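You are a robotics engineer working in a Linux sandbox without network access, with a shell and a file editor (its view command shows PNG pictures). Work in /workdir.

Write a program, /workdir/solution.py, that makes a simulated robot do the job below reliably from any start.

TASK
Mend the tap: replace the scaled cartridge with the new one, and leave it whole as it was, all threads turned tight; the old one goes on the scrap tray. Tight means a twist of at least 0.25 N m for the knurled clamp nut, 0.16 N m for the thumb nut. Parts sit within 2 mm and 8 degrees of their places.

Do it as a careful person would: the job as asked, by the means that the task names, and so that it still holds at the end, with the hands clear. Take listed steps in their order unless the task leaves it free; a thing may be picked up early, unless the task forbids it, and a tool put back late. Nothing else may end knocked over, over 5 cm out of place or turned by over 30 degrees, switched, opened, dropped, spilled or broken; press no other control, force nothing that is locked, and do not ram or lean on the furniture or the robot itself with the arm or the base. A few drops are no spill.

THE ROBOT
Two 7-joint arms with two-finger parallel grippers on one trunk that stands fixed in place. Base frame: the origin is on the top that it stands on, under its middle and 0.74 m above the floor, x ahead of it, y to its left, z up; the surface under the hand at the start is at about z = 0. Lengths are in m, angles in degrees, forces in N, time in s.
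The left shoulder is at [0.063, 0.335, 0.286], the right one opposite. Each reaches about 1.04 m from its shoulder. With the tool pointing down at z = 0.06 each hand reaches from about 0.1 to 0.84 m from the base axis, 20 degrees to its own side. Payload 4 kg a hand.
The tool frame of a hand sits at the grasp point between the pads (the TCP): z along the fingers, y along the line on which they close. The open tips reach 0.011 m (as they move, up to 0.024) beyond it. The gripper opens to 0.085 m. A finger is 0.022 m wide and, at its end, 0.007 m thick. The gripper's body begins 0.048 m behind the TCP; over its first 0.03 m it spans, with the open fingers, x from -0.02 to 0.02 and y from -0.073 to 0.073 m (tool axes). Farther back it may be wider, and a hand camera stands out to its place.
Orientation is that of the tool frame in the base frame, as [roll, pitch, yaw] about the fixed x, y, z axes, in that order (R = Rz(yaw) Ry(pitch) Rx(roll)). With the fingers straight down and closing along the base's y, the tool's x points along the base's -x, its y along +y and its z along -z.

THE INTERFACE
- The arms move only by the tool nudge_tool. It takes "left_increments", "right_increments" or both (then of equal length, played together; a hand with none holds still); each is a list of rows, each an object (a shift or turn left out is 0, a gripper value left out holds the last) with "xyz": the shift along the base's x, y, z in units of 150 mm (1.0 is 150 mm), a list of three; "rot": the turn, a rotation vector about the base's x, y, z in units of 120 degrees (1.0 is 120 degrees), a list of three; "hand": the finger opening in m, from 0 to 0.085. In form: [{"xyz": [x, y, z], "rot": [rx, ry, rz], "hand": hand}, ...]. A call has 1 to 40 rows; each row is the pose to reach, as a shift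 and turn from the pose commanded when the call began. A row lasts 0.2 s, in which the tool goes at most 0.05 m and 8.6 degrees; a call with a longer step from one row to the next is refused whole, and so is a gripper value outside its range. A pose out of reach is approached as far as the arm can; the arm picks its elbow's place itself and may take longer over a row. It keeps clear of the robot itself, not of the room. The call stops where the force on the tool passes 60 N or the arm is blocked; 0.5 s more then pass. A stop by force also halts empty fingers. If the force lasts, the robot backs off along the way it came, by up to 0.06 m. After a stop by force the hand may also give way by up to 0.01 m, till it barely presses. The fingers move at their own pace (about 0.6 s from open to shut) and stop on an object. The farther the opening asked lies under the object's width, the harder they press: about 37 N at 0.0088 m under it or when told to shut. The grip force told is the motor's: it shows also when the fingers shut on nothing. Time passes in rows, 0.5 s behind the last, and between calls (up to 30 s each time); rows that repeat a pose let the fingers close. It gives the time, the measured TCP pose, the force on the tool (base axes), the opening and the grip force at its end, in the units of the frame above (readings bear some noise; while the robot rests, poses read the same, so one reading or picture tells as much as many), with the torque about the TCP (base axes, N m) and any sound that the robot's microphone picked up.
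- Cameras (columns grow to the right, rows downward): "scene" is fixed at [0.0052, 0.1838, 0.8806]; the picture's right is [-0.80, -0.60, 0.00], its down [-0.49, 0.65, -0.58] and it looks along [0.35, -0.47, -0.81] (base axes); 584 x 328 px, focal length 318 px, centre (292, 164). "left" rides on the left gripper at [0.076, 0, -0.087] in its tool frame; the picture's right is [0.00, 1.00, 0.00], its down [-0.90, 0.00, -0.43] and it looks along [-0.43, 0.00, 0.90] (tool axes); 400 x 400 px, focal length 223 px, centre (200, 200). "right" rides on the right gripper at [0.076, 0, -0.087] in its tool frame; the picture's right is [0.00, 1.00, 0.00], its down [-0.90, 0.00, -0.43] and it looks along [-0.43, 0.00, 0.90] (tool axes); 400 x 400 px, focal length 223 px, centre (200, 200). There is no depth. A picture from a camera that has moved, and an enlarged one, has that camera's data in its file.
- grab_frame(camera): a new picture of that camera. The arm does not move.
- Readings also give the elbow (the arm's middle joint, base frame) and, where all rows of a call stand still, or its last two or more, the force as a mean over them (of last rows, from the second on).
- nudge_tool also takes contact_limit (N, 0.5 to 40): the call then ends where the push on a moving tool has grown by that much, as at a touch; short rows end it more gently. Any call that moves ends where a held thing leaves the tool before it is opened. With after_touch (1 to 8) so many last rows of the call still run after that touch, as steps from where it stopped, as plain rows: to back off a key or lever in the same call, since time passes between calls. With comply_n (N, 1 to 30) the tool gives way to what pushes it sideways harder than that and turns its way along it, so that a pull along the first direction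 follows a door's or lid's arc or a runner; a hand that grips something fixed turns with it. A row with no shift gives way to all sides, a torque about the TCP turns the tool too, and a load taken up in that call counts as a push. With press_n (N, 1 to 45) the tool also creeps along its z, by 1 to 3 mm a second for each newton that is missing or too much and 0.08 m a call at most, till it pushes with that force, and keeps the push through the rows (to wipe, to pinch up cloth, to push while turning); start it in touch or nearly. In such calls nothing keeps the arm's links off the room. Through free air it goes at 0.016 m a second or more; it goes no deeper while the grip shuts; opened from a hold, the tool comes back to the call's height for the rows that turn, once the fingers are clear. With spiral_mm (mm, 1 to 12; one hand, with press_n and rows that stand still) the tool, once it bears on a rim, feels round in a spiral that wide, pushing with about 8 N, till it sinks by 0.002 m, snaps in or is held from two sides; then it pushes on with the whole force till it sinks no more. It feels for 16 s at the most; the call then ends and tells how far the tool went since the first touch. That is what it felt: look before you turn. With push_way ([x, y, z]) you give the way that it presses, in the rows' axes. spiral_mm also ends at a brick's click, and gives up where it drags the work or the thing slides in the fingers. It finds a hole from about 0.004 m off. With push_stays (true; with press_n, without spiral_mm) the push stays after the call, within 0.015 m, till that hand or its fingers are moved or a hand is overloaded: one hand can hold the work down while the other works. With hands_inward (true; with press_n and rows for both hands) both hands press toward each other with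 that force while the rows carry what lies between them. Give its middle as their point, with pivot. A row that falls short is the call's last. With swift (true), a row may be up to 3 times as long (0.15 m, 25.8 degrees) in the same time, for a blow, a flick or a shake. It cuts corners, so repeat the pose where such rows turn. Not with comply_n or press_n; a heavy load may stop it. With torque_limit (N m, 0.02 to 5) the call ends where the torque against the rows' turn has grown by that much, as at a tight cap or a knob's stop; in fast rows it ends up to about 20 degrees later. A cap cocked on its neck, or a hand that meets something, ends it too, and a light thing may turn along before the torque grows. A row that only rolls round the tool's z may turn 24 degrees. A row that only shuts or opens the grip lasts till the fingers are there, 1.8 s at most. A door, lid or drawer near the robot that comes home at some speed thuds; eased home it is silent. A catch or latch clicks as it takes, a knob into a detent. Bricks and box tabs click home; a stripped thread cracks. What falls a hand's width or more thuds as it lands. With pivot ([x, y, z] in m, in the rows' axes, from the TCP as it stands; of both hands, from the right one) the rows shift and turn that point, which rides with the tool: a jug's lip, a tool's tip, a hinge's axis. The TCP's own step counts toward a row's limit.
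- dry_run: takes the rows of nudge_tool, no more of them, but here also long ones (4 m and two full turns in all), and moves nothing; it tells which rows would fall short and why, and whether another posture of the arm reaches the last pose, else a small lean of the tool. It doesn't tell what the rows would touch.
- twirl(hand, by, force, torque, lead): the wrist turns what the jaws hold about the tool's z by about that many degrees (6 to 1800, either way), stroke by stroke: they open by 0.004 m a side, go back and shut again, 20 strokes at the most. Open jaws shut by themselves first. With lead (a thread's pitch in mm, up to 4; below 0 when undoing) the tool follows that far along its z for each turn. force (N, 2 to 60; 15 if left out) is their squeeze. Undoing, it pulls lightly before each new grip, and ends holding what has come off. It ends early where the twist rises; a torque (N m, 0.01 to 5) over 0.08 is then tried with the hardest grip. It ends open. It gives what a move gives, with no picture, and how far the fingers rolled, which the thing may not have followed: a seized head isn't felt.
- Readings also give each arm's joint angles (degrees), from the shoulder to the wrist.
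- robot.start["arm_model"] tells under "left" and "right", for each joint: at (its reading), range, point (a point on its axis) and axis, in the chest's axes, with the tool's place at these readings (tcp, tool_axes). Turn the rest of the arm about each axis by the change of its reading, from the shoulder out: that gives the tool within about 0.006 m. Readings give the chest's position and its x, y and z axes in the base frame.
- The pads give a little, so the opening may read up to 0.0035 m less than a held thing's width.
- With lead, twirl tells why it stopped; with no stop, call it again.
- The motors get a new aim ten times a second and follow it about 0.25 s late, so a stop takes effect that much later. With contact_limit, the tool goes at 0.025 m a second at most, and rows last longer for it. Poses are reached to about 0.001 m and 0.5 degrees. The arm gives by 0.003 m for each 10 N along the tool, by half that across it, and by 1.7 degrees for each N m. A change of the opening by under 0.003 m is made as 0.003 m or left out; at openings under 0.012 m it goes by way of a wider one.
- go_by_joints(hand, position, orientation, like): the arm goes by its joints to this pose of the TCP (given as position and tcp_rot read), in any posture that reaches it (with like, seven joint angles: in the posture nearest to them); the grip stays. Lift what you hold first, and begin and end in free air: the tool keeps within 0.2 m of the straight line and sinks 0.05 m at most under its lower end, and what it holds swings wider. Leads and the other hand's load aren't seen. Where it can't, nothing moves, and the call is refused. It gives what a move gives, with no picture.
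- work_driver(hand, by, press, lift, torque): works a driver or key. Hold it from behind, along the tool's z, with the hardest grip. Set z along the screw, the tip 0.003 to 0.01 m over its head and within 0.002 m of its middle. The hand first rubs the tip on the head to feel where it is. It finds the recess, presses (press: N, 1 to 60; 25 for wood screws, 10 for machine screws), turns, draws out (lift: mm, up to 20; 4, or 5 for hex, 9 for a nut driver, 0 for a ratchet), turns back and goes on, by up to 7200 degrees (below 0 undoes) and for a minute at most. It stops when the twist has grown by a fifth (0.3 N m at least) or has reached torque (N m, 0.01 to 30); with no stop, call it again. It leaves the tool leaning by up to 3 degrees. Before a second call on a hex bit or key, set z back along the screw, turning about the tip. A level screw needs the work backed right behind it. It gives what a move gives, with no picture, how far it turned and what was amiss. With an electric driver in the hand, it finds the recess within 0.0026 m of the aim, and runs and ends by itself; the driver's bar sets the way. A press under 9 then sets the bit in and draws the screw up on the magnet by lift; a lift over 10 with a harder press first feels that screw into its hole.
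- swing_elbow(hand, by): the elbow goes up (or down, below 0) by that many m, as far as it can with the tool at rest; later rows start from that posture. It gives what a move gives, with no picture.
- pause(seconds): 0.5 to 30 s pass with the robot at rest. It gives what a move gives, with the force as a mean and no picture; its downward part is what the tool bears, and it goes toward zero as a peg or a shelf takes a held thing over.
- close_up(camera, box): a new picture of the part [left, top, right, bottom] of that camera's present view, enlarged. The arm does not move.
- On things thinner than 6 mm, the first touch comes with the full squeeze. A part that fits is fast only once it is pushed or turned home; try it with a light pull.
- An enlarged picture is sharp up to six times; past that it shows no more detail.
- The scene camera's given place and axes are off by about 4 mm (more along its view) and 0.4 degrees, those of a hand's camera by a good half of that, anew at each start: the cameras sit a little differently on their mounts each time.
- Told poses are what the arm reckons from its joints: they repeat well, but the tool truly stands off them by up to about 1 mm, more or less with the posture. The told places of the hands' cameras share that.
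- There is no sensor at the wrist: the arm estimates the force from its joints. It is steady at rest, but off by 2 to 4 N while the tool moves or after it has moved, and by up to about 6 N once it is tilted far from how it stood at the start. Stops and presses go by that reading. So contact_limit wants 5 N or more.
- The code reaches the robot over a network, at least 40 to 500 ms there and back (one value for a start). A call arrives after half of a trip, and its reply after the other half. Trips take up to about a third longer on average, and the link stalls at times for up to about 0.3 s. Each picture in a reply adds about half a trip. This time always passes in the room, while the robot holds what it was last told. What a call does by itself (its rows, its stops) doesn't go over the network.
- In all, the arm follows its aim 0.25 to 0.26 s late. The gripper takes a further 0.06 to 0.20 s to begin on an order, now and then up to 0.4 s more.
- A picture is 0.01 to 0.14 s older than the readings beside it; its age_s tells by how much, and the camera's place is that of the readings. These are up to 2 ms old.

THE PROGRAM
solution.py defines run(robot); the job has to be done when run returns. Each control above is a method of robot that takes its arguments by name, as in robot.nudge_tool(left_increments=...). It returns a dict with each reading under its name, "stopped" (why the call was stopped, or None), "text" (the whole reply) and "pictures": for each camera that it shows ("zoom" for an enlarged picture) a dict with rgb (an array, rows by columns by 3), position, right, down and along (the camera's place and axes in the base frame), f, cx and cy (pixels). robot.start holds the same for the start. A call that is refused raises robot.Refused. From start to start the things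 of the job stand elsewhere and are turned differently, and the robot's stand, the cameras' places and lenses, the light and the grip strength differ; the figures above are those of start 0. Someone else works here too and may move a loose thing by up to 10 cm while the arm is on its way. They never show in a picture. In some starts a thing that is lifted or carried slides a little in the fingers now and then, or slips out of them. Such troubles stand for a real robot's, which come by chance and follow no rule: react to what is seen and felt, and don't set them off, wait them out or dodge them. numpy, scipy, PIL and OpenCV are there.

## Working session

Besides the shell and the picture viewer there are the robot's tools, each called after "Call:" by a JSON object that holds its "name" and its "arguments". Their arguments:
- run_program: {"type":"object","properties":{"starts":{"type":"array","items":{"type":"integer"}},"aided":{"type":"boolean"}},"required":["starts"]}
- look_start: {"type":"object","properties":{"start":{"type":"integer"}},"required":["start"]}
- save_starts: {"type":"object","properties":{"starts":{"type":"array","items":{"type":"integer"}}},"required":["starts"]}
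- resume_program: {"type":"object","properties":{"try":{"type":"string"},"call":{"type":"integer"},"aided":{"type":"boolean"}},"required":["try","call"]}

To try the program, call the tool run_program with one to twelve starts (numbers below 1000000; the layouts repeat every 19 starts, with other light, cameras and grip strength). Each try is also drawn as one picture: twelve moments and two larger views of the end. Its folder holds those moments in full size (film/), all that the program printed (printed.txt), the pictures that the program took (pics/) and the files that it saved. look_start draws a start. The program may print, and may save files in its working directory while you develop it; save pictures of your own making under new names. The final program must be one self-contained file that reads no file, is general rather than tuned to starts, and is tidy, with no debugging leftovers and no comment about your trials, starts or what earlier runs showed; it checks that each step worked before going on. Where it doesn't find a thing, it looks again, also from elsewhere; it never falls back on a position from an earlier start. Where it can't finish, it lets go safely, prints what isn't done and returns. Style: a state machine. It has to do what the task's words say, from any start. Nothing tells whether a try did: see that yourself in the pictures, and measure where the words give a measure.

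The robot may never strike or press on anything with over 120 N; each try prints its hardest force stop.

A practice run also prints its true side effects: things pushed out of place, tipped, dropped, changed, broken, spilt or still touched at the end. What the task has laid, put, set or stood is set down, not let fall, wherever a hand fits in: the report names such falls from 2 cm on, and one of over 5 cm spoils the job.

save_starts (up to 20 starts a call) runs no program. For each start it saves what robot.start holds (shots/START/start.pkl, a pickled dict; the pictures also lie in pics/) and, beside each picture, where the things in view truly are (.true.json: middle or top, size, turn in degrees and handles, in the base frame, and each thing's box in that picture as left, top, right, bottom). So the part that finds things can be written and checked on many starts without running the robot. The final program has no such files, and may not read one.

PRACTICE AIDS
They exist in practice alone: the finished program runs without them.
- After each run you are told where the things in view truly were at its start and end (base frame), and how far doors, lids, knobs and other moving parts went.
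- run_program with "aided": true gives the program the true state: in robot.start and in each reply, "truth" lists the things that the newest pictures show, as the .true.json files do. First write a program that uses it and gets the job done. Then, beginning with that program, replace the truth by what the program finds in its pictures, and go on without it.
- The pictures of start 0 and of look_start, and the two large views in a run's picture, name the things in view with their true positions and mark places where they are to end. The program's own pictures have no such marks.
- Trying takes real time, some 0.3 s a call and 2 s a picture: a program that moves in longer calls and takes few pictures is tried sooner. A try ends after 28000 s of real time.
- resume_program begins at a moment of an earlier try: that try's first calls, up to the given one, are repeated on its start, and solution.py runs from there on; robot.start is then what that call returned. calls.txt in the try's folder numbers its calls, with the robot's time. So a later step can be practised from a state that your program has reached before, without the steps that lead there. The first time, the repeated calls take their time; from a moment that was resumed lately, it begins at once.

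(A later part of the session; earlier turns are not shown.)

```bash
cd /workdir && ls && wc -l src/*.py && cat src/50_skills.py
```

```text
cl.sh
dev
ed.py
lg.sh
mk.py
mont.py
pics
pv.py
runs
shots
solution.py
src
start0
tools_list.py
v
   107 src/00_head.py
   236 src/10_models.py
   135 src/20_view.py
   198 src/22_fit.py
    50 src/25_dots.py
   203 src/30_arm.py
   128 src/40_bench.py
   491 src/50_skills.py
   493 src/60_job.py
  2041 total
# ---------------------------------------------------------------- seeing and handling

SEEN, FOUND, SURE = 0.24, 0.32, 0.42  # scores of fits: to confirm a place, to find a lost part, to look no further
MARGINS = (0.012, 0.005, 0.001)
SQUEEZES = np.array([(4, 12), (1, 12), (1, 6), (-1, 6), (-3, 6)]) * MM  # margin round the hand, spare opening
ROLLS = sorted(range(-140, 141, 20), key=abs)
LEAST_TILT, MOST_TILT = -40, 66  # of a hand whose tips are at the table
MOST_TRIALS = 10  # of poses that are checked for reach before one is chosen
PAD = 0.008  # from the finger tips to the middle of the grip


def pinch(part, point, azimuth, tilt, lowest=0.0):
    """The tool pose with the middle of the grip at a point, or so far over it that the tips stay above a height."""
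    tool = tool_pose(point, azimuth, tilt)
    tool = at_height(tool, max(point[2], lowest + PAD * abs(tool[2, 2]) + 0.011 * abs(tool[2, 0])))
    return tool @ pose(UP * (PAD - tip_reach(part.width)))


def upright_tilt(grip):
    """The tool's tilt at which a held part is upright."""
    return bearing([-grip[2, 2], grip[0, 2]])


def squared(part, grip):
    """A part's pose in the tool frame after the flat pads have closed on it."""
    pitched = pose(turn=(0, -upright_tilt(grip), 0)) @ FLIP
    spin = yaw_of(inverse(pitched) @ grip)
    if part is LEVER:
        spin = 180 * round(spin / 180)
    return shifted(pitched @ pose(turn=UP * spin), grip[:3, 3] * (1, 0, 1))


def resting_tilt(part, grip):
    """The most upright way in which the hand can lay a held part down: its index in part.leans, and the tool's tilt."""
    senses = [np.sign(grip[1, 1])] if part is LEVER else [1, -1]
    options = [(index, wrap(upright_tilt(grip) + sense * lean))
               for index, lean in enumerate(part.leans) for sense in senses]
    index, tilt = min(options, key=lambda option: abs(option[1] - np.clip(option[1], LEAST_TILT - 6, MOST_TILT + 6)))
    return index, float(np.clip(tilt, LEAST_TILT, MOST_TILT))


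def lift_to_clear(part, place, tool):
    """How far the hand has to rise for its tips to be well above a part."""
    return part.levels(place).max() + 0.018 - apply(tool, hand_points(part.width, 0))[:, 2].min()


def gap_between(hold, tool):
    """How close the working hand comes to the helping one."""
    return KDTree(apply(hold, hand_points(OPEN, 0))).query(apply(tool, hand_points(0.06, 0)))[0].min()


def backed_off(tool):
    return shifted(tool, UP * 0.08 + 0.06 * heading(azimuth_of(tool)))


def first(options):
    return next(iter(options), None)


def varied(tools, apart):
    """These poses without those that are close to an earlier one."""
    kept = []
    for tool in tools:
        if all(distance(tool, other) > apart for other in kept):
            kept.append(tool)
            yield tool


class Fitter:
    """The robot's skills: looking for things, and taking them from one place to another."""

    def __init__(self, robot):
        arms = [Arm(robot, name) for name in ("left", "right")]
        self.arm, self.helper = sorted(arms, key=lambda arm: abs(arm.tool[1, 3]))
        self.bench = Bench()
        self.bench.fixtures.update({arm.name: (ARM_BASE_SHAPE, pose(arm.shoulder * (1, 1, 0))) for arm in arms})
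        self.held, self.grip = None, None  # the part in the fingers and its pose in the tool frame
        self.steadying = False
        self.vain_grasps = []  # those that have been tried since the fingers last closed on something

    # ---- getting about

    def way_to(self, goal, opening, arm):
        """Poses that lead to a goal over whatever is in the way, or None if the arm cannot go there."""
        points = hand_points(max(arm.opening, opening or 0), 0.014)
        if self.held and arm is self.arm:
            load = apply(self.grip, self.held.shape.points[::6])
            points = np.vstack([points] + [load + (x, y, 0.014) for x, y in product((-0.012, 0.012), repeat=2)])

        def blocked(tool):
            placed = apply(arm.drawn_in(tool), points)
            return placed[:, 2].min() < 0 or self.bench.blocks(placed, ("left", "right")).any()

        def lifted(way):
            heights = []
            for tool in way:
                while tool[2, 3] < 0.4 and blocked(tool):
                    tool = shifted(tool, UP * 0.015)
                heights.append(tool[2, 3])
            lifts = np.array(heights) - [tool[2, 3] for tool in way]
            heights = np.maximum(heights, ndimage.maximum_filter1d(np.where(lifts > 0, heights, 0), 3))
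            return [arm.drawn_in(at_height(tool, height)) for tool, height in zip(way, heights)] + [goal]

        return first(filter(arm.can_go, (lifted([arm.tool, *way]) for way in arm.ways(goal))))

    def travel(self, goal, opening=None, within=3 * MM, arm=None):
        arm = arm or self.arm
        way = self.way_to(goal, opening, arm)
        if way is None:
            raise Trouble(f"the {arm.name} arm finds no way")
        arm.move(*way, opening=opening, within=within)

    def rest(self, arm):
        side = np.sign(arm.shoulder[1])
        goal = tool_pose((0.11, side * 0.7, 0.3), side * 20)
        aside = np.array([0.42, side * 0.48, 0.34])
        if arm.miss(goal) > 0.02:
            roll = np.clip(arm.azimuth - arm.bearing_to(aside), -130, 130)
            self.travel(tool_pose(aside, arm.bearing_to(aside) + roll), within=0.02, arm=arm)
            self.travel(goal, None if arm.least_opening else OPEN, within=0.02, arm=arm)

    def upright_tools(self, point, rolls=ROLLS, tilts=(0, 20, 40, -20)):
        return [tool_pose(point, self.arm.bearing_to(point) + roll, tilt) for tilt in tilts for roll in rolls]

    def go_look(self, target, tools, slants=(25,), distances=(0.18, 0.22, 0.27, 0.33), opening=None):
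        """Bring the camera before a point, with the tool turned like the first of these poses that will do."""
        if not self.held:
            self.arm.untangle()
        clearance = UP * (0.045 if self.held else 0.02)
        goals = (self.arm.viewpoint(target, *how) for how in product(tools, distances, slants))
        goals = (goal for goal in goals
                 if self.arm.suits(goal) and self.bench.has_room(shifted(goal, -clearance), OPEN, 0.01))
        ways = (self.way_to(goal, opening, self.arm) for goal in islice(varied(goals, 0.035), MOST_TRIALS))
        if way := first(filter(None, ways)):
            self.arm.move(*way, opening=opening)
        return bool(way)

    # ---- looking

    def survey(self, ahead=0.36):
        """Whole pictures of the table from three places."""
        views = []
        for across in np.sign(self.arm.shoulder[1]) * np.array([0.22, 0.03, -0.16]):
            tool = self.arm.drawn_in(tool_pose((ahead, across, 0.37), 0))
            self.travel(tool, None if self.held else OPEN, within=0.02)
            views.append(self.arm.look())
        return views

    def two_views(self, target, size):
        """Enlarged pictures of a point from both sides, as far as the arm gets there."""
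        nearer = np.copysign((70, 40, 100, 10), self.arm.roll(self.arm.tool))
        return [self.arm.look(target, size) for rolls in (nearer, -nearer)
                if self.go_look(target, self.upright_tools(target, rolls), (25, 45, 0), opening=OPEN)]

    def find_tray(self, name, shape, views, around, reach):
        spots = around * (1, 1, 0) + grid(reach - 0.1, 0.2)
        frames = [frame for spot in spots for frame in yawed(pose(spot), range(0, 180, 12))]
        score, frame = hunt(views, shape, frames, grid(0.11, 9 * MM), 6 * MM, 12)[0]
        if score > 0.2:
            self.bench.fixtures[name] = shape, frame
        return score > 0.2

    def check_scrap_tray(self, tools):
        spot = self.bench.fixtures["scrap tray"][1][:3, 3]
        self.go_look(spot, tools + self.upright_tools(spot), (4,), (0.27, 0.32, 0.37))
        if not self.find_tray("scrap tray", SCRAP_TRAY_SHAPE, [self.arm.look()], spot, 0.1):
            self.bench.charted = False
            raise Trouble("the scrap tray is not where it was")

    def check_tap(self):
        """Locate the tap's board and then its top from where the hand is; tells how many of the two were seen."""
        bench = self.bench
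        frames = yawed(bench.tap, (-8, -4, 0, 4, 8))
        score, board = hunt([self.arm.look()], BOARD_SHAPE, frames, grid(0.02, 4 * MM), 3 * MM, 4, 3)[0]
        if score < SEEN:
            return 0
        bench.tap = board
        view = self.arm.look(bench.top(), 0.085)
        score, tap = fit([view], assembled(bench.stack[-3:]), [board], grid(5 * MM, MM), SLIDE)
        if score < 0.2:
            return 1
        bench.tap = tap
        return 2

    def locate_tap(self, tools, slants=(25,), opening=None):
        """Locate the tap from close by, and look for it anew if it has been moved."""
        for enough in (2, 1):
            top = self.bench.top()
            in_view = self.go_look(top, tools + self.upright_tools(top), slants, opening=opening)
            if in_view and self.check_tap() >= enough:
                return
            frames = yawed(self.bench.tap, range(-60, 61, 6))
            self.bench.tap = hunt(self.survey(), BOARD_SHAPE, frames, grid(0.15, 7.5 * MM), 5 * MM, 6)[0][1]
        raise Trouble("the tap is not where it was")

    def check_grip(self):
        """See how the held part sits between the fingers."""
        part, tool = self.held, self.arm.tool
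        place = tool @ self.grip
        view = self.arm.look(apply(place, UP * part.height / 2), max(0.065, 1.5 * part.height, 1.7 * part.width))
        forward, sideways, along = tool[:3, :3].T
        across = unit(np.cross(part.middle(place) - view.eye, sideways))
        settling = shifts(sideways) + (turns(place[:3, 2]) if part.keyed else [])
        unmoved = fit([view], part.shape, [place], grid(1.5 * MM, 0.5 * MM, across, sideways),
                      shifts(across) + settling, 0.4 * MM)
        pivot = tool @ pose(UP * (tip_reach(part.width) - PAD))
        frames = [pivot @ pose(turn=(0, pitch, 0)) @ inverse(pivot) @ unmoved[1] for pitch in range(-30, 31, 5)]
        slid = fit([view], part.shape, frames, grid(0.014, MM, forward, along),
                   shifts(forward, along) + turns(sideways) + settling)
        score, place = best_first([unmoved, slid])[0]
        if score > SEEN:
            self.grip = inverse(tool) @ place

    def check_place(self, part, tools, slants=(25,)):
        """Tells whether a part still lies about where it should, and notes just where."""
        place = self.bench.places[part]
        middle = part.middle(place)
        self.go_look(middle, tools + self.upright_tools(middle), slants, opening=part.opening)
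        view = self.arm.look(middle, 0.13 if part is LEVER else 0.085)
        score, place = fit([view], part.shape, yawed(place, range(-8, 9, 4)), grid(0.012, MM))
        if score > SEEN:
            self.bench.places[part] = turned_to_key([view], part, place)
        return score > SEEN

    def measure(self, part):
        """(score, pose) of a part on top of the tap, seen from two sides."""
        seat = self.bench.seat(part)
        below = assembled(other for other in self.bench.stack if other is not part)
        seated = replace(part, shape=part.shape + Shape(solids=below.moved(pose(-UP * part.seat)).solids))
        views = self.two_views(apply(seat, UP * (0.6 * part.height + 0.005)), 0.095)
        frames = [shifted(seat, UP * raised) for raised in np.arange(0, 0.03, 1.5 * MM)]
        straight = fit(views, seated.shape, frames, grid(5 * MM, MM), FREE if part.keyed else FREE[:5])
        if straight[0] > FOUND:
            return straight
        offsets = np.vstack([grid(0.036, 4 * MM) + UP * raised for raised in np.arange(0, 0.032, 4 * MM)])
        toppled = scan(views, part.shape, part.lies(seat[:3, 3], 20, range(10, 180, 20)), offsets, 2 * MM, 3)
        leaning = [fit_leaning(views, seated, frame) for _, frame in [straight, *toppled]]
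        return best_first([straight] + [each for each in leaning if norm((each[1] - seat)[:3, 3]) < 0.06])[0]

    def examine(self, part, middle):
        """(score, pose) of a part that lies anyhow near a point, seen from two sides."""
        views = self.two_views(middle, 0.17 if part is LEVER else 0.11)
        spot = self.bench.floor(middle)
        offsets = self.bench.floor(spot + grid(0.024, 3 * MM)) - spot
        if part is LEVER:
            score, place = fit_fallen_lever(views, spot, offsets)
        else:
            score, place = fit_fallen(views, part, spot, offsets)
        in_view = sum(view.shows(apply(place, part.shape.points)).mean() for view in views)
        return score * min(1, 0.75 * in_view), turned_to_key(views, part, place)

    def likely_spots(self, part, view, around):
        """Where a view shows something like a part within 0.12 m of a point."""
        spots = self.bench.open_spots(around, 0.12, view.eye)
        offsets = np.vstack([around, spots[view.shows(spots)]]) - around
        hubs = []
        if part is LEVER:
            frames = HUB.lies(around, 30, HUB_LEANS) + HUB.lies(around + UP * 0.025, 30, HUB_LEANS)
            hubs = scan([view], HUB_SHAPE, frames, offsets, 2 * MM, 30)
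            view.ignore(self.bench.explained(view))  # any straight edge looks like the handle
        sightings = hunt([view], part.shape, part.lies(around, 10), offsets, 2.5 * MM, 10, 16)
        return ([part.middle(place) for score, place in distinct(sightings, 0.03)[:2] if score > 0.18]
                + [HUB.middle(place) for score, place in distinct(hubs, 0.03)[:2] if score > 0.4])

    def look_round(self, part, around):
        """(score, pose) of whatever looks like a part within 0.12 m of a point, the likeliest first."""
        if self.go_look(around, self.upright_tools(around), (10, 35), (0.3, 0.36, 0.42), OPEN):
            for spot in self.likely_spots(part, self.arm.look(around, 0.38 if part is LEVER else 0.3), around):
                score, place = self.examine(part, spot)
                if not self.bench.fills(part.middle(place)):
                    yield score, place

    # ---- choosing grasps and places

    def grasps(self, part, place, tilts):
        """Tool poses that grip a part across its width, however it lies."""
        lean = lean_of(place)
        point = apply(place, HANDLE_END if part is LEVER and lean > 90 else part.grip + UP * PAD)
        lowest = max(self.bench.floor(point)[2] + 1.5 * MM, apply(place, part.grip)[2] if lean < 45 else 0)
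        if part is LEVER or 15 < lean < 165:
            azimuths = bearing(place[:, 0 if part is LEVER else 2]) + np.array([180, 0])
        else:
            azimuths = self.arm.bearing_to(point) + np.array(ROLLS)
        tools = [pinch(part, point, azimuth, tilt, lowest) for tilt in tilts for azimuth in azimuths]
        if part is LEVER:
            tools = tools[::2] + tools[1::2]  # first those whose camera looks at the hub
        return [tool for tool in tools if self.arm.suits(tool)]

    def has_access(self, part, tool, margin, but=()):
        """Whether there is room for the hand to come down to this pose and open there."""
        way = (shifted(tool, UP * lift) for lift in (0, 0.025, 0.05))
        return all(self.arm.suits(each) and self.bench.has_room(each, part.opening, margin, (part, *but))
                   for each in way)

    def reachable(self, tools, most=MOST_TRIALS):
        """Those among the first of these poses to which the arm can come down."""
        tools = (tool for tool in tools if all(distance(tool, other) > 0.015 for other in self.vain_grasps))
        tools = islice(varied(tools, 4 * MM), most)
        return (tool for tool in tools if self.arm.reaches(shifted(tool, UP * 0.05), tool))

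    def accessible(self, part, tools, but=(), margins=MARGINS):
        """Those of these poses at which the hand has room, the ones with ample room first."""
        return (tool for margin in margins for tool in tools if self.has_access(part, tool, margin, but))

    def first_usable(self, part, tools, but=(), margins=MARGINS):
        return first(self.reachable(self.accessible(part, tools, but, margins)))

    def laying(self, part, grip, spot, rolls=ROLLS):
        """Tool poses that lay a held part down over a spot, as upright as the grip allows."""
        tool = tool_pose(spot, 0, resting_tilt(part, grip)[1])
        tool = part.laid(tool @ grip, np.zeros(3)) @ inverse(grip)
        tool = shifted(tool, UP * max(0, 0.5 * MM - apply(tool, hand_points(part.width, 0))[:, 2].min()))
        return [pose(spot, UP * (self.arm.bearing_to(spot) + roll)) @ tool for roll in rolls]

    def scrap_pose(self, grip, ample=False):
        """A tool pose that lays the old cartridge into the scrap tray, with ample room or at all, or None."""
        offsets = np.array(sorted(grid(1, 1) * (1, 0.65, 0), key=norm)) * (0.014 if ample else 0.024)
        spots = apply(self.bench.fixtures["scrap tray"][1], offsets + UP * TRAY_FLOOR)
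        tools = [tool for spot in spots for tool in self.laying(OLD_CARTRIDGE, grip, spot, ROLLS[:11])]
        return self.first_usable(OLD_CARTRIDGE, tools, margins=MARGINS[:1] if ample else MARGINS)

    def mounting_pose(self, part, grip):
        """A tool pose that sets a part on the tap, or None."""
        seat = self.bench.seat(part, part.ride)
        tools = [frame @ inverse(grip) for frame in yawed(seat, [0] if part.keyed else range(0, 360, 20))]
        tools = sorted(tools, key=lambda tool: abs(self.arm.roll(tool) - 40)) if abs(upright_tilt(grip)) < 28 else []
        return self.first_usable(part, tools, ["tap"])

    def parking_spots(self):
        """Spots of bare table, first those with room round them and not far from the tap."""
        room = self.bench.elbow_room()
        span = norm((GROUND - self.arm.shoulder)[..., :2])
        cost = (norm(GROUND - self.bench.tap[:3, 3]) - 6 * np.minimum(room, 0.085)
                + 3 * np.maximum(np.abs(span - 0.45) - 0.13, 0) + 8 * np.maximum(0.2 - GROUND[..., 0], 0))
        cost[self.in_helpers_way(GROUND)] += 1
        cost[room < 0.025] = np.inf
        for _ in range(120):
            if np.isfinite(cost.min()):
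                spot = GROUND[np.unravel_index(cost.argmin(), cost.shape)]
                cost[norm(GROUND - spot) < 0.025] = np.inf
                yield spot

    def parking_poses(self, part, grip):
        """Tool poses that lay a part on bare table."""
        room = self.bench.elbow_room()
        hand, load = hand_points(part.opening, 0), apply(grip, part.shape.points)

        def room_at(points):
            return read_chart(room, points[points[:, 2] < 0.04]).min(initial=1)

        for spot in self.parking_spots():
            for tool in self.laying(part, grip, spot):
                over_bare_table = room_at(apply(tool, load)) > 0.012 and room_at(apply(tool, hand)) > 0
                if over_bare_table and self.has_access(part, tool, MARGINS[0]):
                    yield tool

    def tight_grasps(self, part, place):
        """(the part as it is taken, tool pose) for a part that is hemmed in: as usual, by its ends or by its hub."""
        tilts = (0, 15, -15, 30, -30, 45)
        middle = apply(place, UP * part.height / 2)
        lowest = max(self.bench.floor(middle)[2], part.levels(place).min()) + 3 * MM
        ways = [(part, self.grasps(part, place, tilts))]
        if on_its_side(place) or part is LEVER:
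            by_ends, by_hub = (part.height, 2, (90, -90)), (HUB.width, 0, (0, 180, 35, -35, 145, -145))
            width, axis, sides = by_ends if on_its_side(place) else by_hub
            taken = replace(part, width=width)
            ways.append((taken, [pinch(taken, middle, bearing(place[:, axis]) + side, tilt, lowest)
                                 for tilt, side in product(tilts, sides)]))
        for (margin, spare), (taken, tools) in product(SQUEEZES, ways):
            taken = replace(taken, spare=spare)
            yield from ((taken, tool) for tool in self.reachable(self.accessible(taken, tools, [part], [margin])))

    def drags(self, part, place):
        """(tool pose, shift) for drawing a part into the open under the shut finger tips, the best first."""
        tips, points = replace(part, width=0, spare=0), apply(place, part.shape.points)
        top = np.r_[apply(place, UP * part.height / 2)[:2], points[:, 2].max() + PAD]
        room = self.bench.elbow_room()
        ways = np.array([0.09 * heading(angle) for angle in range(0, 360, 10)])
        for way in ways[np.argsort(-read_chart(room, top + ways) - np.abs(ways @ place[:3, 2]))]:
            steps = np.linspace(0, 1, 5)[:, None] * way
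            caught = self.bench.blocks(points + steps[:, None], [part]).mean(1)
            if caught.max() < caught[0] + 0.08 and read_chart(room, top + way) > 0.015:
                tools = (pinch(tips, top, bearing(way) + side, 0) for side in (90, -90, 0, 180))
                tools = (tool for tool in tools
                         if all(self.has_access(tips, shifted(tool, step), MM, [part]) for step in steps))
                yield from ((tool, way) for tool in self.reachable(tools))

    def can_right(self, part, place):
        return first(self.accessible(part, self.righting_grasps(part, place), margins=MARGINS[:1])) is not None

    def righting_grasps(self, part, place):
        """Grasps of a fallen part after which it can be laid down more upright."""
        if part is LEVER:
            return [tool for tool in self.grasps(part, place, (60, 52, -36)) if tool[:3, 2] @ place[:3, 0] < 0]
        now = np.abs(np.array(part.leans) - lean_of(place)).argmin()
        return [tool for tool in self.grasps(part, place, (0, -15, 15, -30, 30, -37, -24, 45, 60, 53))
                if resting_tilt(part, inverse(tool) @ place)[0] < now]

    def in_helpers_way(self, points):
        """Which points lie near the tap, on the side from which the other hand comes."""
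        offsets = (points - self.bench.tap[:3, 3]) * (1, 1, 0)
        return (offsets @ self.bench.tap[:3, 1] * self.helpers_side() > 0.01) & (norm(offsets) < 0.25)

    def helpers_side(self):
        return np.sign((self.helper.shoulder - self.arm.shoulder) @ self.bench.tap[:3, 1])

    def holding_poses(self, grasps):
        """The other hand's poses for pressing the board down, with a finger on either side of the tap's body."""
        tap = self.bench.tap
        for margin, tilt, angle in product(MARGINS, (-38, -32), (60, 50, 70, 40, 80, 30, 90, 105, 120)):
            azimuth = yaw_of(tap) + self.helpers_side() * (180 - angle)
            spot = tap[:3, 3] + 0.022 * heading(azimuth) + UP * BOARD_TOP
            hold = tool_pose(spot, azimuth, tilt) @ pose((-0.011, 0, -0.011))
            room = (self.bench.has_room(each, OPEN, margin, ["tap"]) for each in (hold, backed_off(hold)))
            if self.helper.suits(hold) and all(room) and any(gap_between(hold, tool) > margin for tool in grasps):
                yield hold

    # ---- gripping and letting go

    def reach_for(self, part, place, tool):
        """Bring the open fingers down round a part."""
        self.vain_grasps.append(tool)
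        self.travel(shifted(tool, UP * lift_to_clear(part, place, tool)), part.opening, within=0.6 * MM)
        if self.arm.feel(tool, step=4 * MM) and self.arm.miss(tool) > 3.5 * MM:
            raise Trouble("the hand met something on its way down")

    def close_on(self, part):
        self.arm.set_fingers(0.0)
        if abs(self.arm.opening - part.width) > 4 * MM:
            raise Trouble("the fingers did not close on it")
        self.arm.least_opening = part.width - 6 * MM
        self.vain_grasps = []

    def comes_along(self):
        """Pull lightly on what the fingers grip; tells whether it follows."""
        before = self.arm.force[2]
        resisted = self.arm.feel(shifted(self.arm.tool, UP * 0.01), step=0.8 * MM)
        return not resisted and self.arm.force[2] > min(before, 0) - 8

    def now_holding(self, part, grip):
        self.held, self.grip = part, squared(part, grip)
        self.bench.places.pop(part, None)
        if part in self.bench.stack:
            self.bench.stack.remove(part)

    def let_go(self):
        """Open the fingers and lift them off the part."""
        part, arm = self.held, self.arm
        self.held = None
        if on_its_side(arm.tool @ self.grip):
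            arm.set_fingers(part.width + 4 * MM)
        arm.set_fingers(part.opening)
        arm.rise(lift_to_clear(part, arm.tool @ self.grip, arm.tool), step=0.015)

    def touch_down(self, tool):
        """Lower the held part till it meets the top that it should meet at this pose."""
        self.travel(shifted(tool, UP * 0.04))
        early = self.arm.feel(shifted(tool, UP * 8 * MM), step=4 * MM)
        if early or not self.arm.feel(shifted(tool, -UP * 0.012), step=1.5 * MM):
            self.bench.uneven |= norm((GROUND - tool[:3, 3])[..., :2]) < 0.05
            raise Trouble("it touched down too early" if early else "it did not touch down")

    def leave_lying(self):
        place = self.arm.tool @ self.grip
        self.bench.places[self.held] = self.held.laid(place, self.bench.floor(self.held.middle(place)))
        self.let_go()

    def steady_tap(self):
        """Press the tap's board down with the other hand."""
        self.helper.untangle()
        holds = islice(self.holding_poses([self.arm.tool]), 2 * MOST_TRIALS)
        tool = first(hold for hold in holds if self.helper.reaches(backed_off(hold), hold))
        if tool is None:
            raise Trouble("the other hand cannot get at the board")
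        self.steadying = True
        self.travel(backed_off(tool), OPEN, arm=self.helper)
        with suppress(self.helper.robot.Refused):
            self.helper.call("swing_elbow", hand=self.helper.name, by=0.15)
        self.helper.move(shifted(tool, UP * 0.012), step=0.02)
        if not self.helper.feel(shifted(tool, -UP * 0.008)) or self.helper.miss(tool) > 7 * MM:
            raise Trouble("the other hand did not meet the board")
        self.helper.press(40, push_stays=True)

    def leave_tap(self):
        if self.steadying:
            self.steadying = False
            hold = self.helper.tool
            self.helper.move(shifted(hold, UP * 0.012), backed_off(hold), step=0.02, within=0.025)
            self.rest(self.helper)
```

```bash
cd /workdir && cat src/60_job.py
```

```text
# ---------------------------------------------------------------- the job

CALIBRATION_VIEWS = (  # roll, tilt, distance, slant
    (110, 0, 0.18, -3), (90, 0, 0.23, 45), (50, 25, 0.27, 25), (0, 0, 0.18, 25), (0, 20, 0.2, -3),
    (-40, -15, 0.2, 25), (-70, 0, 0.18, -3), (-90, 0, 0.23, 45), (-130, 0, 0.18, 20))
SURVEY_LINES = (0.36, 0.44, 0.28)  # how far ahead the table is surveyed, one for each attempt
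HANDY_REACH = 0.53  # from the shoulder to the tap
STROKE = 240.0  # of the wrist, to undo a nut
MOST_FAILURES, MOST_VISITS = 5, 16  # of one state with one part


class Repair(Fitter):
    """The state machine. Each state is a method that gives the state to follow, or None at the end."""

    def __init__(self, robot):
        super().__init__(robot)
        self.troubles = (Trouble, robot.Refused)
        self.part = None  # the part that the present state deals with
        self.loose = False  # whether the topmost part on the tap has yet to be fastened
        self.askew = None  # the pose of the topmost part, if it has to come off again
        self.regrip = False  # whether the held part is to be put down and taken anew
        self.missing = {}  # the parts to look for, with where they were last
        self.unchecked = []  # the parts that a mishap may have shifted
        self.failures, self.visits = Counter(), Counter()

    def run(self):
        state = self.find_tap
        while state:
            step = state.__name__, self.part
            self.visits[step] += state != self.recover
            if self.failures[step] >= MOST_FAILURES or self.visits[step] > MOST_VISITS:
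                state = self.give_up
            try:
                if state not in (self.recover, self.give_up) and not self.held:
                    self.arm.untangle()
                state = state()
            except self.troubles as trouble:
                print(f"{step[0]}{f' ({self.part.name})' if self.part else ''}: {trouble}")
                self.failures[step] += 1
                state = self.recover

    def failed(self, state):
        return self.failures[state.__name__, self.part]

    def choose(self, state, part=None):
        self.part = part
        return state

    def next_state(self):
        """The state that the bench, as it is now, calls for."""
        bench, stack = self.bench, self.bench.stack
        if bench.tap is None:
            return self.choose(self.find_tap)
        if not bench.charted:
            return self.choose(self.chart)
        wanted = first(MENDED[len(stack):]) if bench.in_scrap_tray(OLD_CARTRIDGE) else OLD_CARTRIDGE
        if self.held:
            ready = self.held is wanted and wanted in MENDED and not self.regrip
            return self.choose(self.set_on if ready else self.put_down, self.held)
        if self.unchecked:
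            return self.choose(self.review, self.unchecked.pop())
        if self.missing:
            return self.choose(self.search, first(self.missing))
        if OLD_CARTRIDGE in stack or self.askew is not None:
            stray = first(part for part in COVERS
                          if part in bench.places and self.in_helpers_way(bench.places[part][:3, 3]))
            if stray and self.failures["take_off", stack[-1]] > self.visits["fetch", stray]:
                return self.choose(self.fetch, stray)
            return self.choose(self.take_off, stack[-1])
        if self.loose:
            return self.choose(self.fasten, stack[-1])
        return self.choose(self.fetch if wanted else self.inspect, wanted)

    def lose(self, part, last):
        """Note that a part is not known to be where it was."""
        self.missing[part] = part.middle(last)
        self.bench.places.pop(part, None)
        if part in self.bench.stack:
            self.bench.stack.remove(part)
            self.askew, self.loose = None, False

    # ---- getting to know the bench

    def find_tap(self):
        self.rest(self.helper)
        views = self.survey(SURVEY_LINES[(self.visits["find_tap", None] - 1) % 3])
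        frames = [frame for x, y in product((0.2, 0.4, 0.6), (-0.4, -0.2, 0, 0.2, 0.4))
                  for frame in yawed(pose((x, y, 0)), range(90, 270, 9))]
        for _, tap in distinct(hunt(views, WHOLE_TAP_SHAPE, frames, grid(0.1, 9 * MM), 6 * MM, 9, 16), 0.02)[:3]:
            near = apply(tap, DOTS.mean(0) + UP * LEVER.seat)
            self.travel(self.arm.drawn_in(self.arm.viewpoint(near, self.upright_tools(near)[0], 0.33)), within=0.02)
            if lever_dots(self.arm.look(near, 0.1), near) is not None:
                break
        else:
            raise Trouble("the tap was not found")
        frames = [frame @ pose((-0.22, 0, 0)) for frame in yawed(tap, range(-48, 49, 4))]
        score, leaflet = hunt(views, LEAFLET_SHAPE, frames, grid(0.16, 0.012), 8 * MM, 4)[0]
        if score > 0.2:
            self.bench.fixtures["leaflet"] = LEAFLET_SHAPE, leaflet
        self.arm, self.helper = sorted((self.arm, self.helper),
                                       key=lambda arm: abs(norm(tap[:2, 3] - arm.shoulder[:2]) - HANDY_REACH))
        self.rest(self.helper)
        self.bench.tap = tap
        return self.calibrate

    def calibrate(self):
        """Find how the camera sits on its mount, from views of the lever's dots."""
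        arm, bench = self.arm, self.bench
        near = apply(bench.seat(LEVER), DOTS.mean(0))
        sightings = []
        try:
            for roll, tilt, away, slant in CALIBRATION_VIEWS:
                tools = self.upright_tools(near, [roll + 7 * self.failed(self.calibrate)], [tilt])
                if self.go_look(near, tools, [slant], [away], OPEN):
                    view = arm.look(near, 0.07)
                    sightings += [(view, pixels) for pixels in [lever_dots(view, near)] if pixels is not None]
        finally:
            tap, bench.tap = bench.tap, None
        if len(sightings) < 4:
            raise Trouble("the dots on the lever were not found")
        correction, dots, misfit = camera_correction(sightings, near)
        if misfit > 0.4 * MM:
            raise Trouble("the views of the lever disagree")
        arm.correction, bench.tap = correction, shifted(tap, dots.mean(0) - near)
        return self.next_state()

    def chart(self):
        """Find the trays and the bare parts of the table."""
        bench = self.bench
        views = self.survey(SURVEY_LINES[self.failed(self.chart) % 3])
        self.find_tray("spares tray", SPARES_TRAY_SHAPE, views, bench.top(), 0.3)
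        if not self.find_tray("scrap tray", SCRAP_TRAY_SHAPE, views, bench.top(), 0.3):
            raise Trouble("the scrap tray was not found")
        bench.chart(views)
        if NEW_CARTRIDGE not in [self.held, *bench.stack, *bench.places, *self.missing]:
            self.lose(NEW_CARTRIDGE, bench.fixtures.get("spares tray", (None, bench.tap))[1])
        bench.charted = True
        return self.next_state()

    def review(self):
        """See whether a part still lies where it did."""
        if self.part in self.bench.places and not self.check_place(self.part, []):
            self.lose(self.part, self.bench.places[self.part])
        return self.next_state()

    def search(self):
        """Look for a part: on the tap if it was last there, then on the table in ever wider circles."""
        part, bench, last = self.part, self.bench, self.missing[self.part]
        on_tap = 0, None
        if norm((last - bench.top())[:2]) < 0.06:
            self.locate_tap([], opening=OPEN)
            on_tap = self.measure(part)
        attempt = self.failed(self.search)
        tiles = sorted(grid(0.6, 0.2) + 0.07 * attempt * heading(45), key=norm)
        spots = [spot for spot in last * (1, 1, 0) + np.array(tiles[:9 + 8 * attempt]) if spot[0] > -0.05]
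        sightings = (sighting for spot in spots for sighting in self.look_round(part, spot))
        best = self.examine(part, last) if part is LEVER and last[2] < 0.06 and on_tap[0] < FOUND else on_tap
        while best[0] < SURE and (sighting := first(sightings)):
            best = best_first([best, sighting])[0]
        if best[0] < max(FOUND - 0.03 * attempt, SEEN):
            bench.charted = False
            raise Trouble("it was not found")
        if best is on_tap:
            bench.stack.append(part)
            self.askew = best[1]
        else:
            bench.places[part] = best[1]
        del self.missing[part]
        return self.next_state()

    # ---- taking apart

    def take_off(self):
        part, arm, bench = self.part, self.arm, self.bench
        if self.askew is None:
            self.locate_tap(self.removal_grasps(part, bench.seat(part))[:1], opening=part.opening)
        place = bench.seat(part) if self.askew is None else self.askew
        tool = self.first_usable(part, self.removal_grasps(part, place), ["tap"])
        if tool is None:
            raise Trouble("the hand cannot get at it")
        try:
            self.reach_for(part, place, tool)
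            if part.pitch:
                arm.move(tool, within=0.5 * MM)
            self.close_on(part)
            grip = inverse(arm.tool) @ place
            if part.pitch:
                self.unscrew(part, tool)
            elif not self.comes_along():
                self.steady_tap()
            arm.move(shifted(arm.tool, UP * 0.02), step=2 * MM, within=5 * MM)
        except self.troubles:
            self.lose(part, place)
            raise
        self.askew, self.loose = None, False
        self.now_holding(part, grip)
        arm.rise(max((SPINDLE_TOP if bench.stack else COLLAR_TOP) + 0.012 - (arm.tool @ grip)[2, 3], 2 * MM), step=0.01)
        self.leave_tap()
        return self.next_state()

    def removal_grasps(self, part, place):
        """The grasps of a part on the tap, the best first."""
        if part is LEVER:
            return self.grasps(part, place, (-10, 0, 10, -20, 20))
        tools = self.grasps(part, place, [0])
        if part.pitch:
            return sorted(tools, key=lambda tool: abs(self.arm.roll(tool) + STROKE / 2))
        holds = list(islice(self.holding_poses(tools), self.failed(self.take_off) + 1))
        if not holds:
            return tools
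        gap = partial(gap_between, holds[-1])
        tools.sort(key=gap, reverse=True)
        if part is OLD_CARTRIDGE and not self.failed(self.take_off):
            for tilt in (0, 10, 20):
                tool = max(self.grasps(part, place, [tilt]), key=gap, default=None)
                if tool is not None and gap(tool) > MARGINS[0] and self.serves(part, inverse(tool) @ place):
                    return [tool] + tools
        return tools

    def serves(self, part, grip):
        """Whether a part that is gripped like this can be brought to its goal."""
        goal = self.scrap_pose(grip, ample=True) if part is OLD_CARTRIDGE else self.mounting_pose(part, grip)
        return goal is not None

    def unscrew(self, part, tool):
        """Turn the gripped nut back stroke by stroke, until a light pull takes it along."""
        arm = self.arm
        if self.askew is not None and self.comes_along():
            return
        for stroke in range(1, 14):
            if arm.twist(STROKE, 8, 0.7, part.pitch):
                raise Trouble("it turns too hard")
            if self.comes_along():
                return
            arm.set_fingers(part.opening)
            arm.move(shifted(tool, UP * min(stroke * STROKE / 360 * part.pitch * MM, part.ride)), within=0.5 * MM)
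            self.close_on(part)
        raise Trouble("it does not come off its thread")

    def put_down(self):
        """The old cartridge goes into the scrap tray, any other part onto bare table."""
        part, tool = self.part, None
        self.check_grip()
        if part is OLD_CARTRIDGE and (tool := self.scrap_pose(self.grip)) is not None:
            self.check_scrap_tray([tool])
            self.check_grip()
            tool = self.scrap_pose(self.grip)
        if tool is None and resting_tilt(part, self.grip)[0] > 0:
            tools = islice(self.parking_poses(part, self.grip), 100)
            tool = first(self.reachable(tool for tool in tools if self.can_right(part, tool @ self.grip)))
        if tool is None:
            tool = first(self.reachable(self.parking_poses(part, self.grip), 40))
        if tool is None or self.failed(self.put_down) % 2:
            self.bench.charted = False
        if tool is None:
            raise Trouble("there is no room to put it down")
        self.touch_down(tool)
        self.regrip = False
        self.leave_lying()
        if not self.check_place(part, [self.arm.tool]):
            self.lose(part, self.bench.places[part])
        return self.next_state()

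    # ---- putting together

    def fetch(self):
        part, bench = self.part, self.bench
        if part is LEVER and on_its_side(bench.places[part]):
            return self.drag_out if first(self.drags(part, bench.places[part])) else self.pull_out
        if (tool := self.fetching_grasp(part)) is None:
            return self.pull_out
        try:
            if not self.check_place(part, [tool], (5, 25)):
                raise Trouble("it is not where it was")
            if (tool := self.fetching_grasp(part)) is None:
                return self.pull_out
            self.reach_for(part, bench.places[part], tool)
            self.close_on(part)
        except self.troubles:
            self.lose(part, bench.places[part])
            raise
        self.now_holding(part, inverse(self.arm.tool) @ bench.places[part])
        self.arm.rise(0.04, step=0.015)
        return self.next_state()

    def fetching_grasp(self, part):
        """A grasp with which a part can be brought to its goal, or stood up, or at least be moved; else None."""
        place = self.bench.places[part]
        tried = self.visits["fetch", part] - 1 if part is OLD_CARTRIDGE else 0
        tools = self.grasps(part, place, np.roll((0, 10, 20, 26, 35, -10, -20, -30, 45, 55, 63), -tried))
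        if lean_of(place) < 45:
            usable = self.reachable(self.accessible(part, tools), 60)
            best = first(tool for tool in usable if self.serves(part, inverse(tool) @ place))
        else:
            best = self.first_usable(part, self.righting_grasps(part, place))
        return self.first_usable(part, tools) if best is None else best

    def pull_out(self):
        """Bring a part that is hemmed in out into the open."""
        part, arm = self.part, self.arm
        place = self.bench.places[part]
        taken, tool = first(self.tight_grasps(part, place)) or (None, None)
        if tool is None:
            return self.drag_out
        self.lose(part, place)
        local, grip = shifted(tool, -self.bench.floor(part.middle(place))), inverse(tool) @ place
        goals = (pose(spot, UP * turn) @ local for spot in self.parking_spots() for turn in ROLLS)
        goals = list(islice(self.accessible(taken, goals, margins=MARGINS[:1]), 100))
        handy = (goal for goal in goals if self.can_right(part, goal @ grip))
        if (goal := first(chain(self.reachable(handy), self.reachable(goals)))) is None:
            raise Trouble("there is no room to put it down")
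        self.reach_for(taken, place, tool)
        self.close_on(taken)
        try:
            arm.rise(0.06, step=0.01)
            self.travel(shifted(goal, UP * 0.06))
        finally:
            self.lose(part, arm.tool)
            arm.feel(at_height(arm.tool, 0), step=3 * MM)
        arm.set_fingers(taken.opening)
        arm.rise(0.06, step=0.015)
        return self.next_state()

    def drag_out(self):
        """Rest the shut finger tips on a part that cannot be gripped as it lies, and draw it into the open."""
        part, arm = self.part, self.arm
        place = self.bench.places[part]
        self.lose(part, place)
        tool, way = first(self.drags(part, place)) or (None, None)
        if tool is None:
            raise Trouble("the hand cannot get at it")
        self.travel(shifted(tool, UP * 0.03), 0.0)
        if arm.feel(at_height(tool, tip_reach(0)), step=3 * MM):
            arm.follow(arm.route([shifted(arm.tool, way)], 3 * MM), press_n=TOUCH, push_way=[0, 0, -1])
            self.lose(part, shifted(place, way))
        arm.rise(0.05)
        return self.next_state()

    def turn_lever_over(self):
        """Swing a lever that is held upside down past the vertical, rest its hub on the table and lay it down."""
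        self.check_grip()
        facing = np.sign(self.grip[1, 1])
        point = apply(inverse(self.grip), UP * (tip_reach(LEVER.width) - PAD))
        flat = pose(turn=(0, LEVER.leans[0], 0))
        last_grip = inverse(pinch(LEVER, apply(flat, point), 90 + 90 * facing, 0, -1)) @ flat
        first_tilt = 78 if facing > 0 else -58
        raised = abs(wrap(upright_tilt(self.grip) - first_tilt)) + LEVER.leans[0]
        hinge = pose((-0.0194, 0, 0))
        for last in islice(self.parking_poses(LEVER, last_grip), 60):
            place = at_height(last @ last_grip @ hinge, 0)
            arc = [pinch(LEVER, apply(place @ pose(turn=(0, -raised * share, 0)) @ inverse(hinge), point),
                         azimuth_of(last), first_tilt * share, 2 * MM) for share in np.linspace(1, 0, 25)]
            if all(self.has_access(LEVER, tool, MARGINS[1]) for tool in arc[::8]) and self.arm.reaches(*arc[::8]):
                break
        else:
            raise Trouble("there is no room to turn it over")
        self.touch_down(arc[0])
        self.arm.follow(arc[1:], contact_limit=30)
        self.grip, self.regrip = last_grip, False
        self.lose(LEVER, self.arm.tool @ last_grip)
        self.let_go()
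        return self.next_state()

    def set_on(self):
        part, arm, bench = self.part, self.arm, self.bench
        tool = self.mounting_pose(part, self.grip)
        if tool is not None:
            self.locate_tap([tool], (2,))
            self.check_grip()
            tool = self.mounting_pose(part, self.grip)
        self.regrip = tool is None or self.failed(self.set_on) % 2 == 1
        if tool is None:
            upside_down = part is LEVER and resting_tilt(part, self.grip)[0] > 0
            hub_ahead = self.grip[2, 0] < -0.4
            return self.turn_lever_over if upside_down and hub_ahead else self.next_state()
        above = shifted(tool, UP * ((SPINDLE_TOP if bench.stack else COLLAR_TOP) + 7 * MM - part.seat - part.ride))
        self.travel(shifted(above, UP * 0.012))
        arm.move(above, within=0.25 * MM)
        arm.feel(shifted(tool, -UP * (part.ride + 3 * MM)))
        if arm.tool[2, 3] - tool[2, 3] > 2.5 * MM:
            arm.press(12, spiral_mm=3)
        if arm.tool[2, 3] - tool[2, 3] > 2.5 * MM:
            raise Trouble("it does not go on")
        if part.push_fit:
            arm.press(15)
        bench.stack.append(part)
        self.loose, self.regrip = True, False
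        self.let_go()
        return self.next_state()

    def fasten(self):
        """Screw or press the topmost part home, and see that it is there."""
        part, seat = self.part, self.bench.seat(self.part)
        if self.failed(self.fasten):
            self.locate_tap([], opening=OPEN)
            seat = self.bench.seat(part)
        try:
            if part.pitch:
                self.screw_down(part, seat)
            elif part is DOME:
                self.press_home(seat)
            score, place = self.measure(part)
            off = inverse(seat) @ place
            if score < SEEN or off[2, 3] > 1.5 * MM or lean_of(off) > 6 or (part.keyed and abs(yaw_of(off)) > 6):
                raise Trouble("it is not home")
        except self.troubles:
            self.lose(part, seat)
            raise
        self.loose = False
        return self.next_state()

    def screw_down(self, part, seat):
        arm = self.arm
        tool = pinch(part, apply(seat, part.grip + UP * PAD), arm.bearing_to(seat[:3, 3]) + 80, 0)
        self.reach_for(part, shifted(seat, UP * part.ride), shifted(tool, UP * part.ride))
        stops = 0
        for _ in range(8):
            stopped = arm.call("twirl", hand=arm.name, by=540, lead=part.pitch, force=30, torque=part.torque)
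            stops = stops + 1 if "torque" in stopped else 0
            arm.move(shifted(tool, UP * np.clip(arm.tool[2, 3] - tool[2, 3], 0, part.ride)), within=0.5 * MM)
            if stopped:
                self.close_on(part)
                tight = arm.twist(-10, 0.35, part.torque) or stops == 4  # a weak grip slips on a tight nut
                arm.set_fingers(part.opening)
                if tight:
                    return arm.rise(0.05, step=0.015)
        raise Trouble("it does not get tight")

    def press_home(self, seat):
        """Press the dome down with a finger tip on either side of the spindle."""
        arm, opening = self.arm, 0.0215
        tool = tool_pose(apply(seat, UP * (DOME.height + tip_reach(opening))), azimuth_of(arm.tool))
        self.travel(shifted(tool, UP * 0.04), opening, within=0.4 * MM)
        arm.feel(shifted(tool, -UP * 3 * MM), step=3 * MM)
        if arm.miss(tool) < 6 * MM:
            arm.press(45)
        arm.set_fingers(0.04)
        arm.rise(0.045, step=0.015)

    # ---- the end, and trouble

    def inspect(self):
        """See that the old cartridge is still in the scrap tray, and clear the hands."""
        self.check_scrap_tray([])
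        if not self.check_place(OLD_CARTRIDGE, []):
            self.lose(OLD_CARTRIDGE, self.bench.places[OLD_CARTRIDGE])
        if not self.bench.in_scrap_tray(OLD_CARTRIDGE):
            return self.next_state()
        self.rest(self.arm)
        print("The tap is mended.")
        return None

    def recover(self):
        """Get the hands clear after a step has failed."""
        arm = self.arm
        if self.held and not arm.least_opening:
            self.lose(self.held, arm.tool @ self.grip)
            self.held, self.regrip = None, False
        if not self.held:
            self.unchecked = list(self.bench.places)
            arm.set_fingers(max(arm.opening, self.part.opening) if self.part else OPEN)
        self.leave_tap()
        over_tap = self.bench.tap is not None and norm((arm.tool[:3, 3] - self.bench.top())[:2]) < 0.06
        lift = (0.225 if over_tap else 0.1) - arm.tool[2, 3]
        if lift > 0:
            arm.follow(arm.route([shifted(arm.tool, UP * lift)], 6 * MM))
        arm.untangle()
        return self.next_state()

    def give_up(self):
        """Put down what is held, clear the hands and tell what is left to do."""
        def park():
            if self.held and (tool := first(self.reachable(self.parking_poses(self.held, self.grip)))) is not None:
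                self.touch_down(tool)
                self.leave_lying()

        def set_down_here():
            if self.held and self.arm.feel(at_height(self.arm.tool, 0), step=4 * MM):
                self.let_go()

        for step in (self.leave_tap, park, park, set_down_here, partial(self.rest, self.arm)):
            with suppress(*self.troubles):
                step()
        stack = [] if OLD_CARTRIDGE in self.bench.stack else self.bench.stack
        fitted = len(stack) - (self.loose or self.askew is not None) if stack else 0
        undone = [f"fit the {part.name}" for part in MENDED[fitted:]]
        if not self.bench.in_scrap_tray(OLD_CARTRIDGE):
            undone.insert(0, "bring the scaled cartridge to the scrap tray")
        print("Not done:", "; ".join(undone) or "the last check")


def run(robot):
    Repair(robot).run()
```

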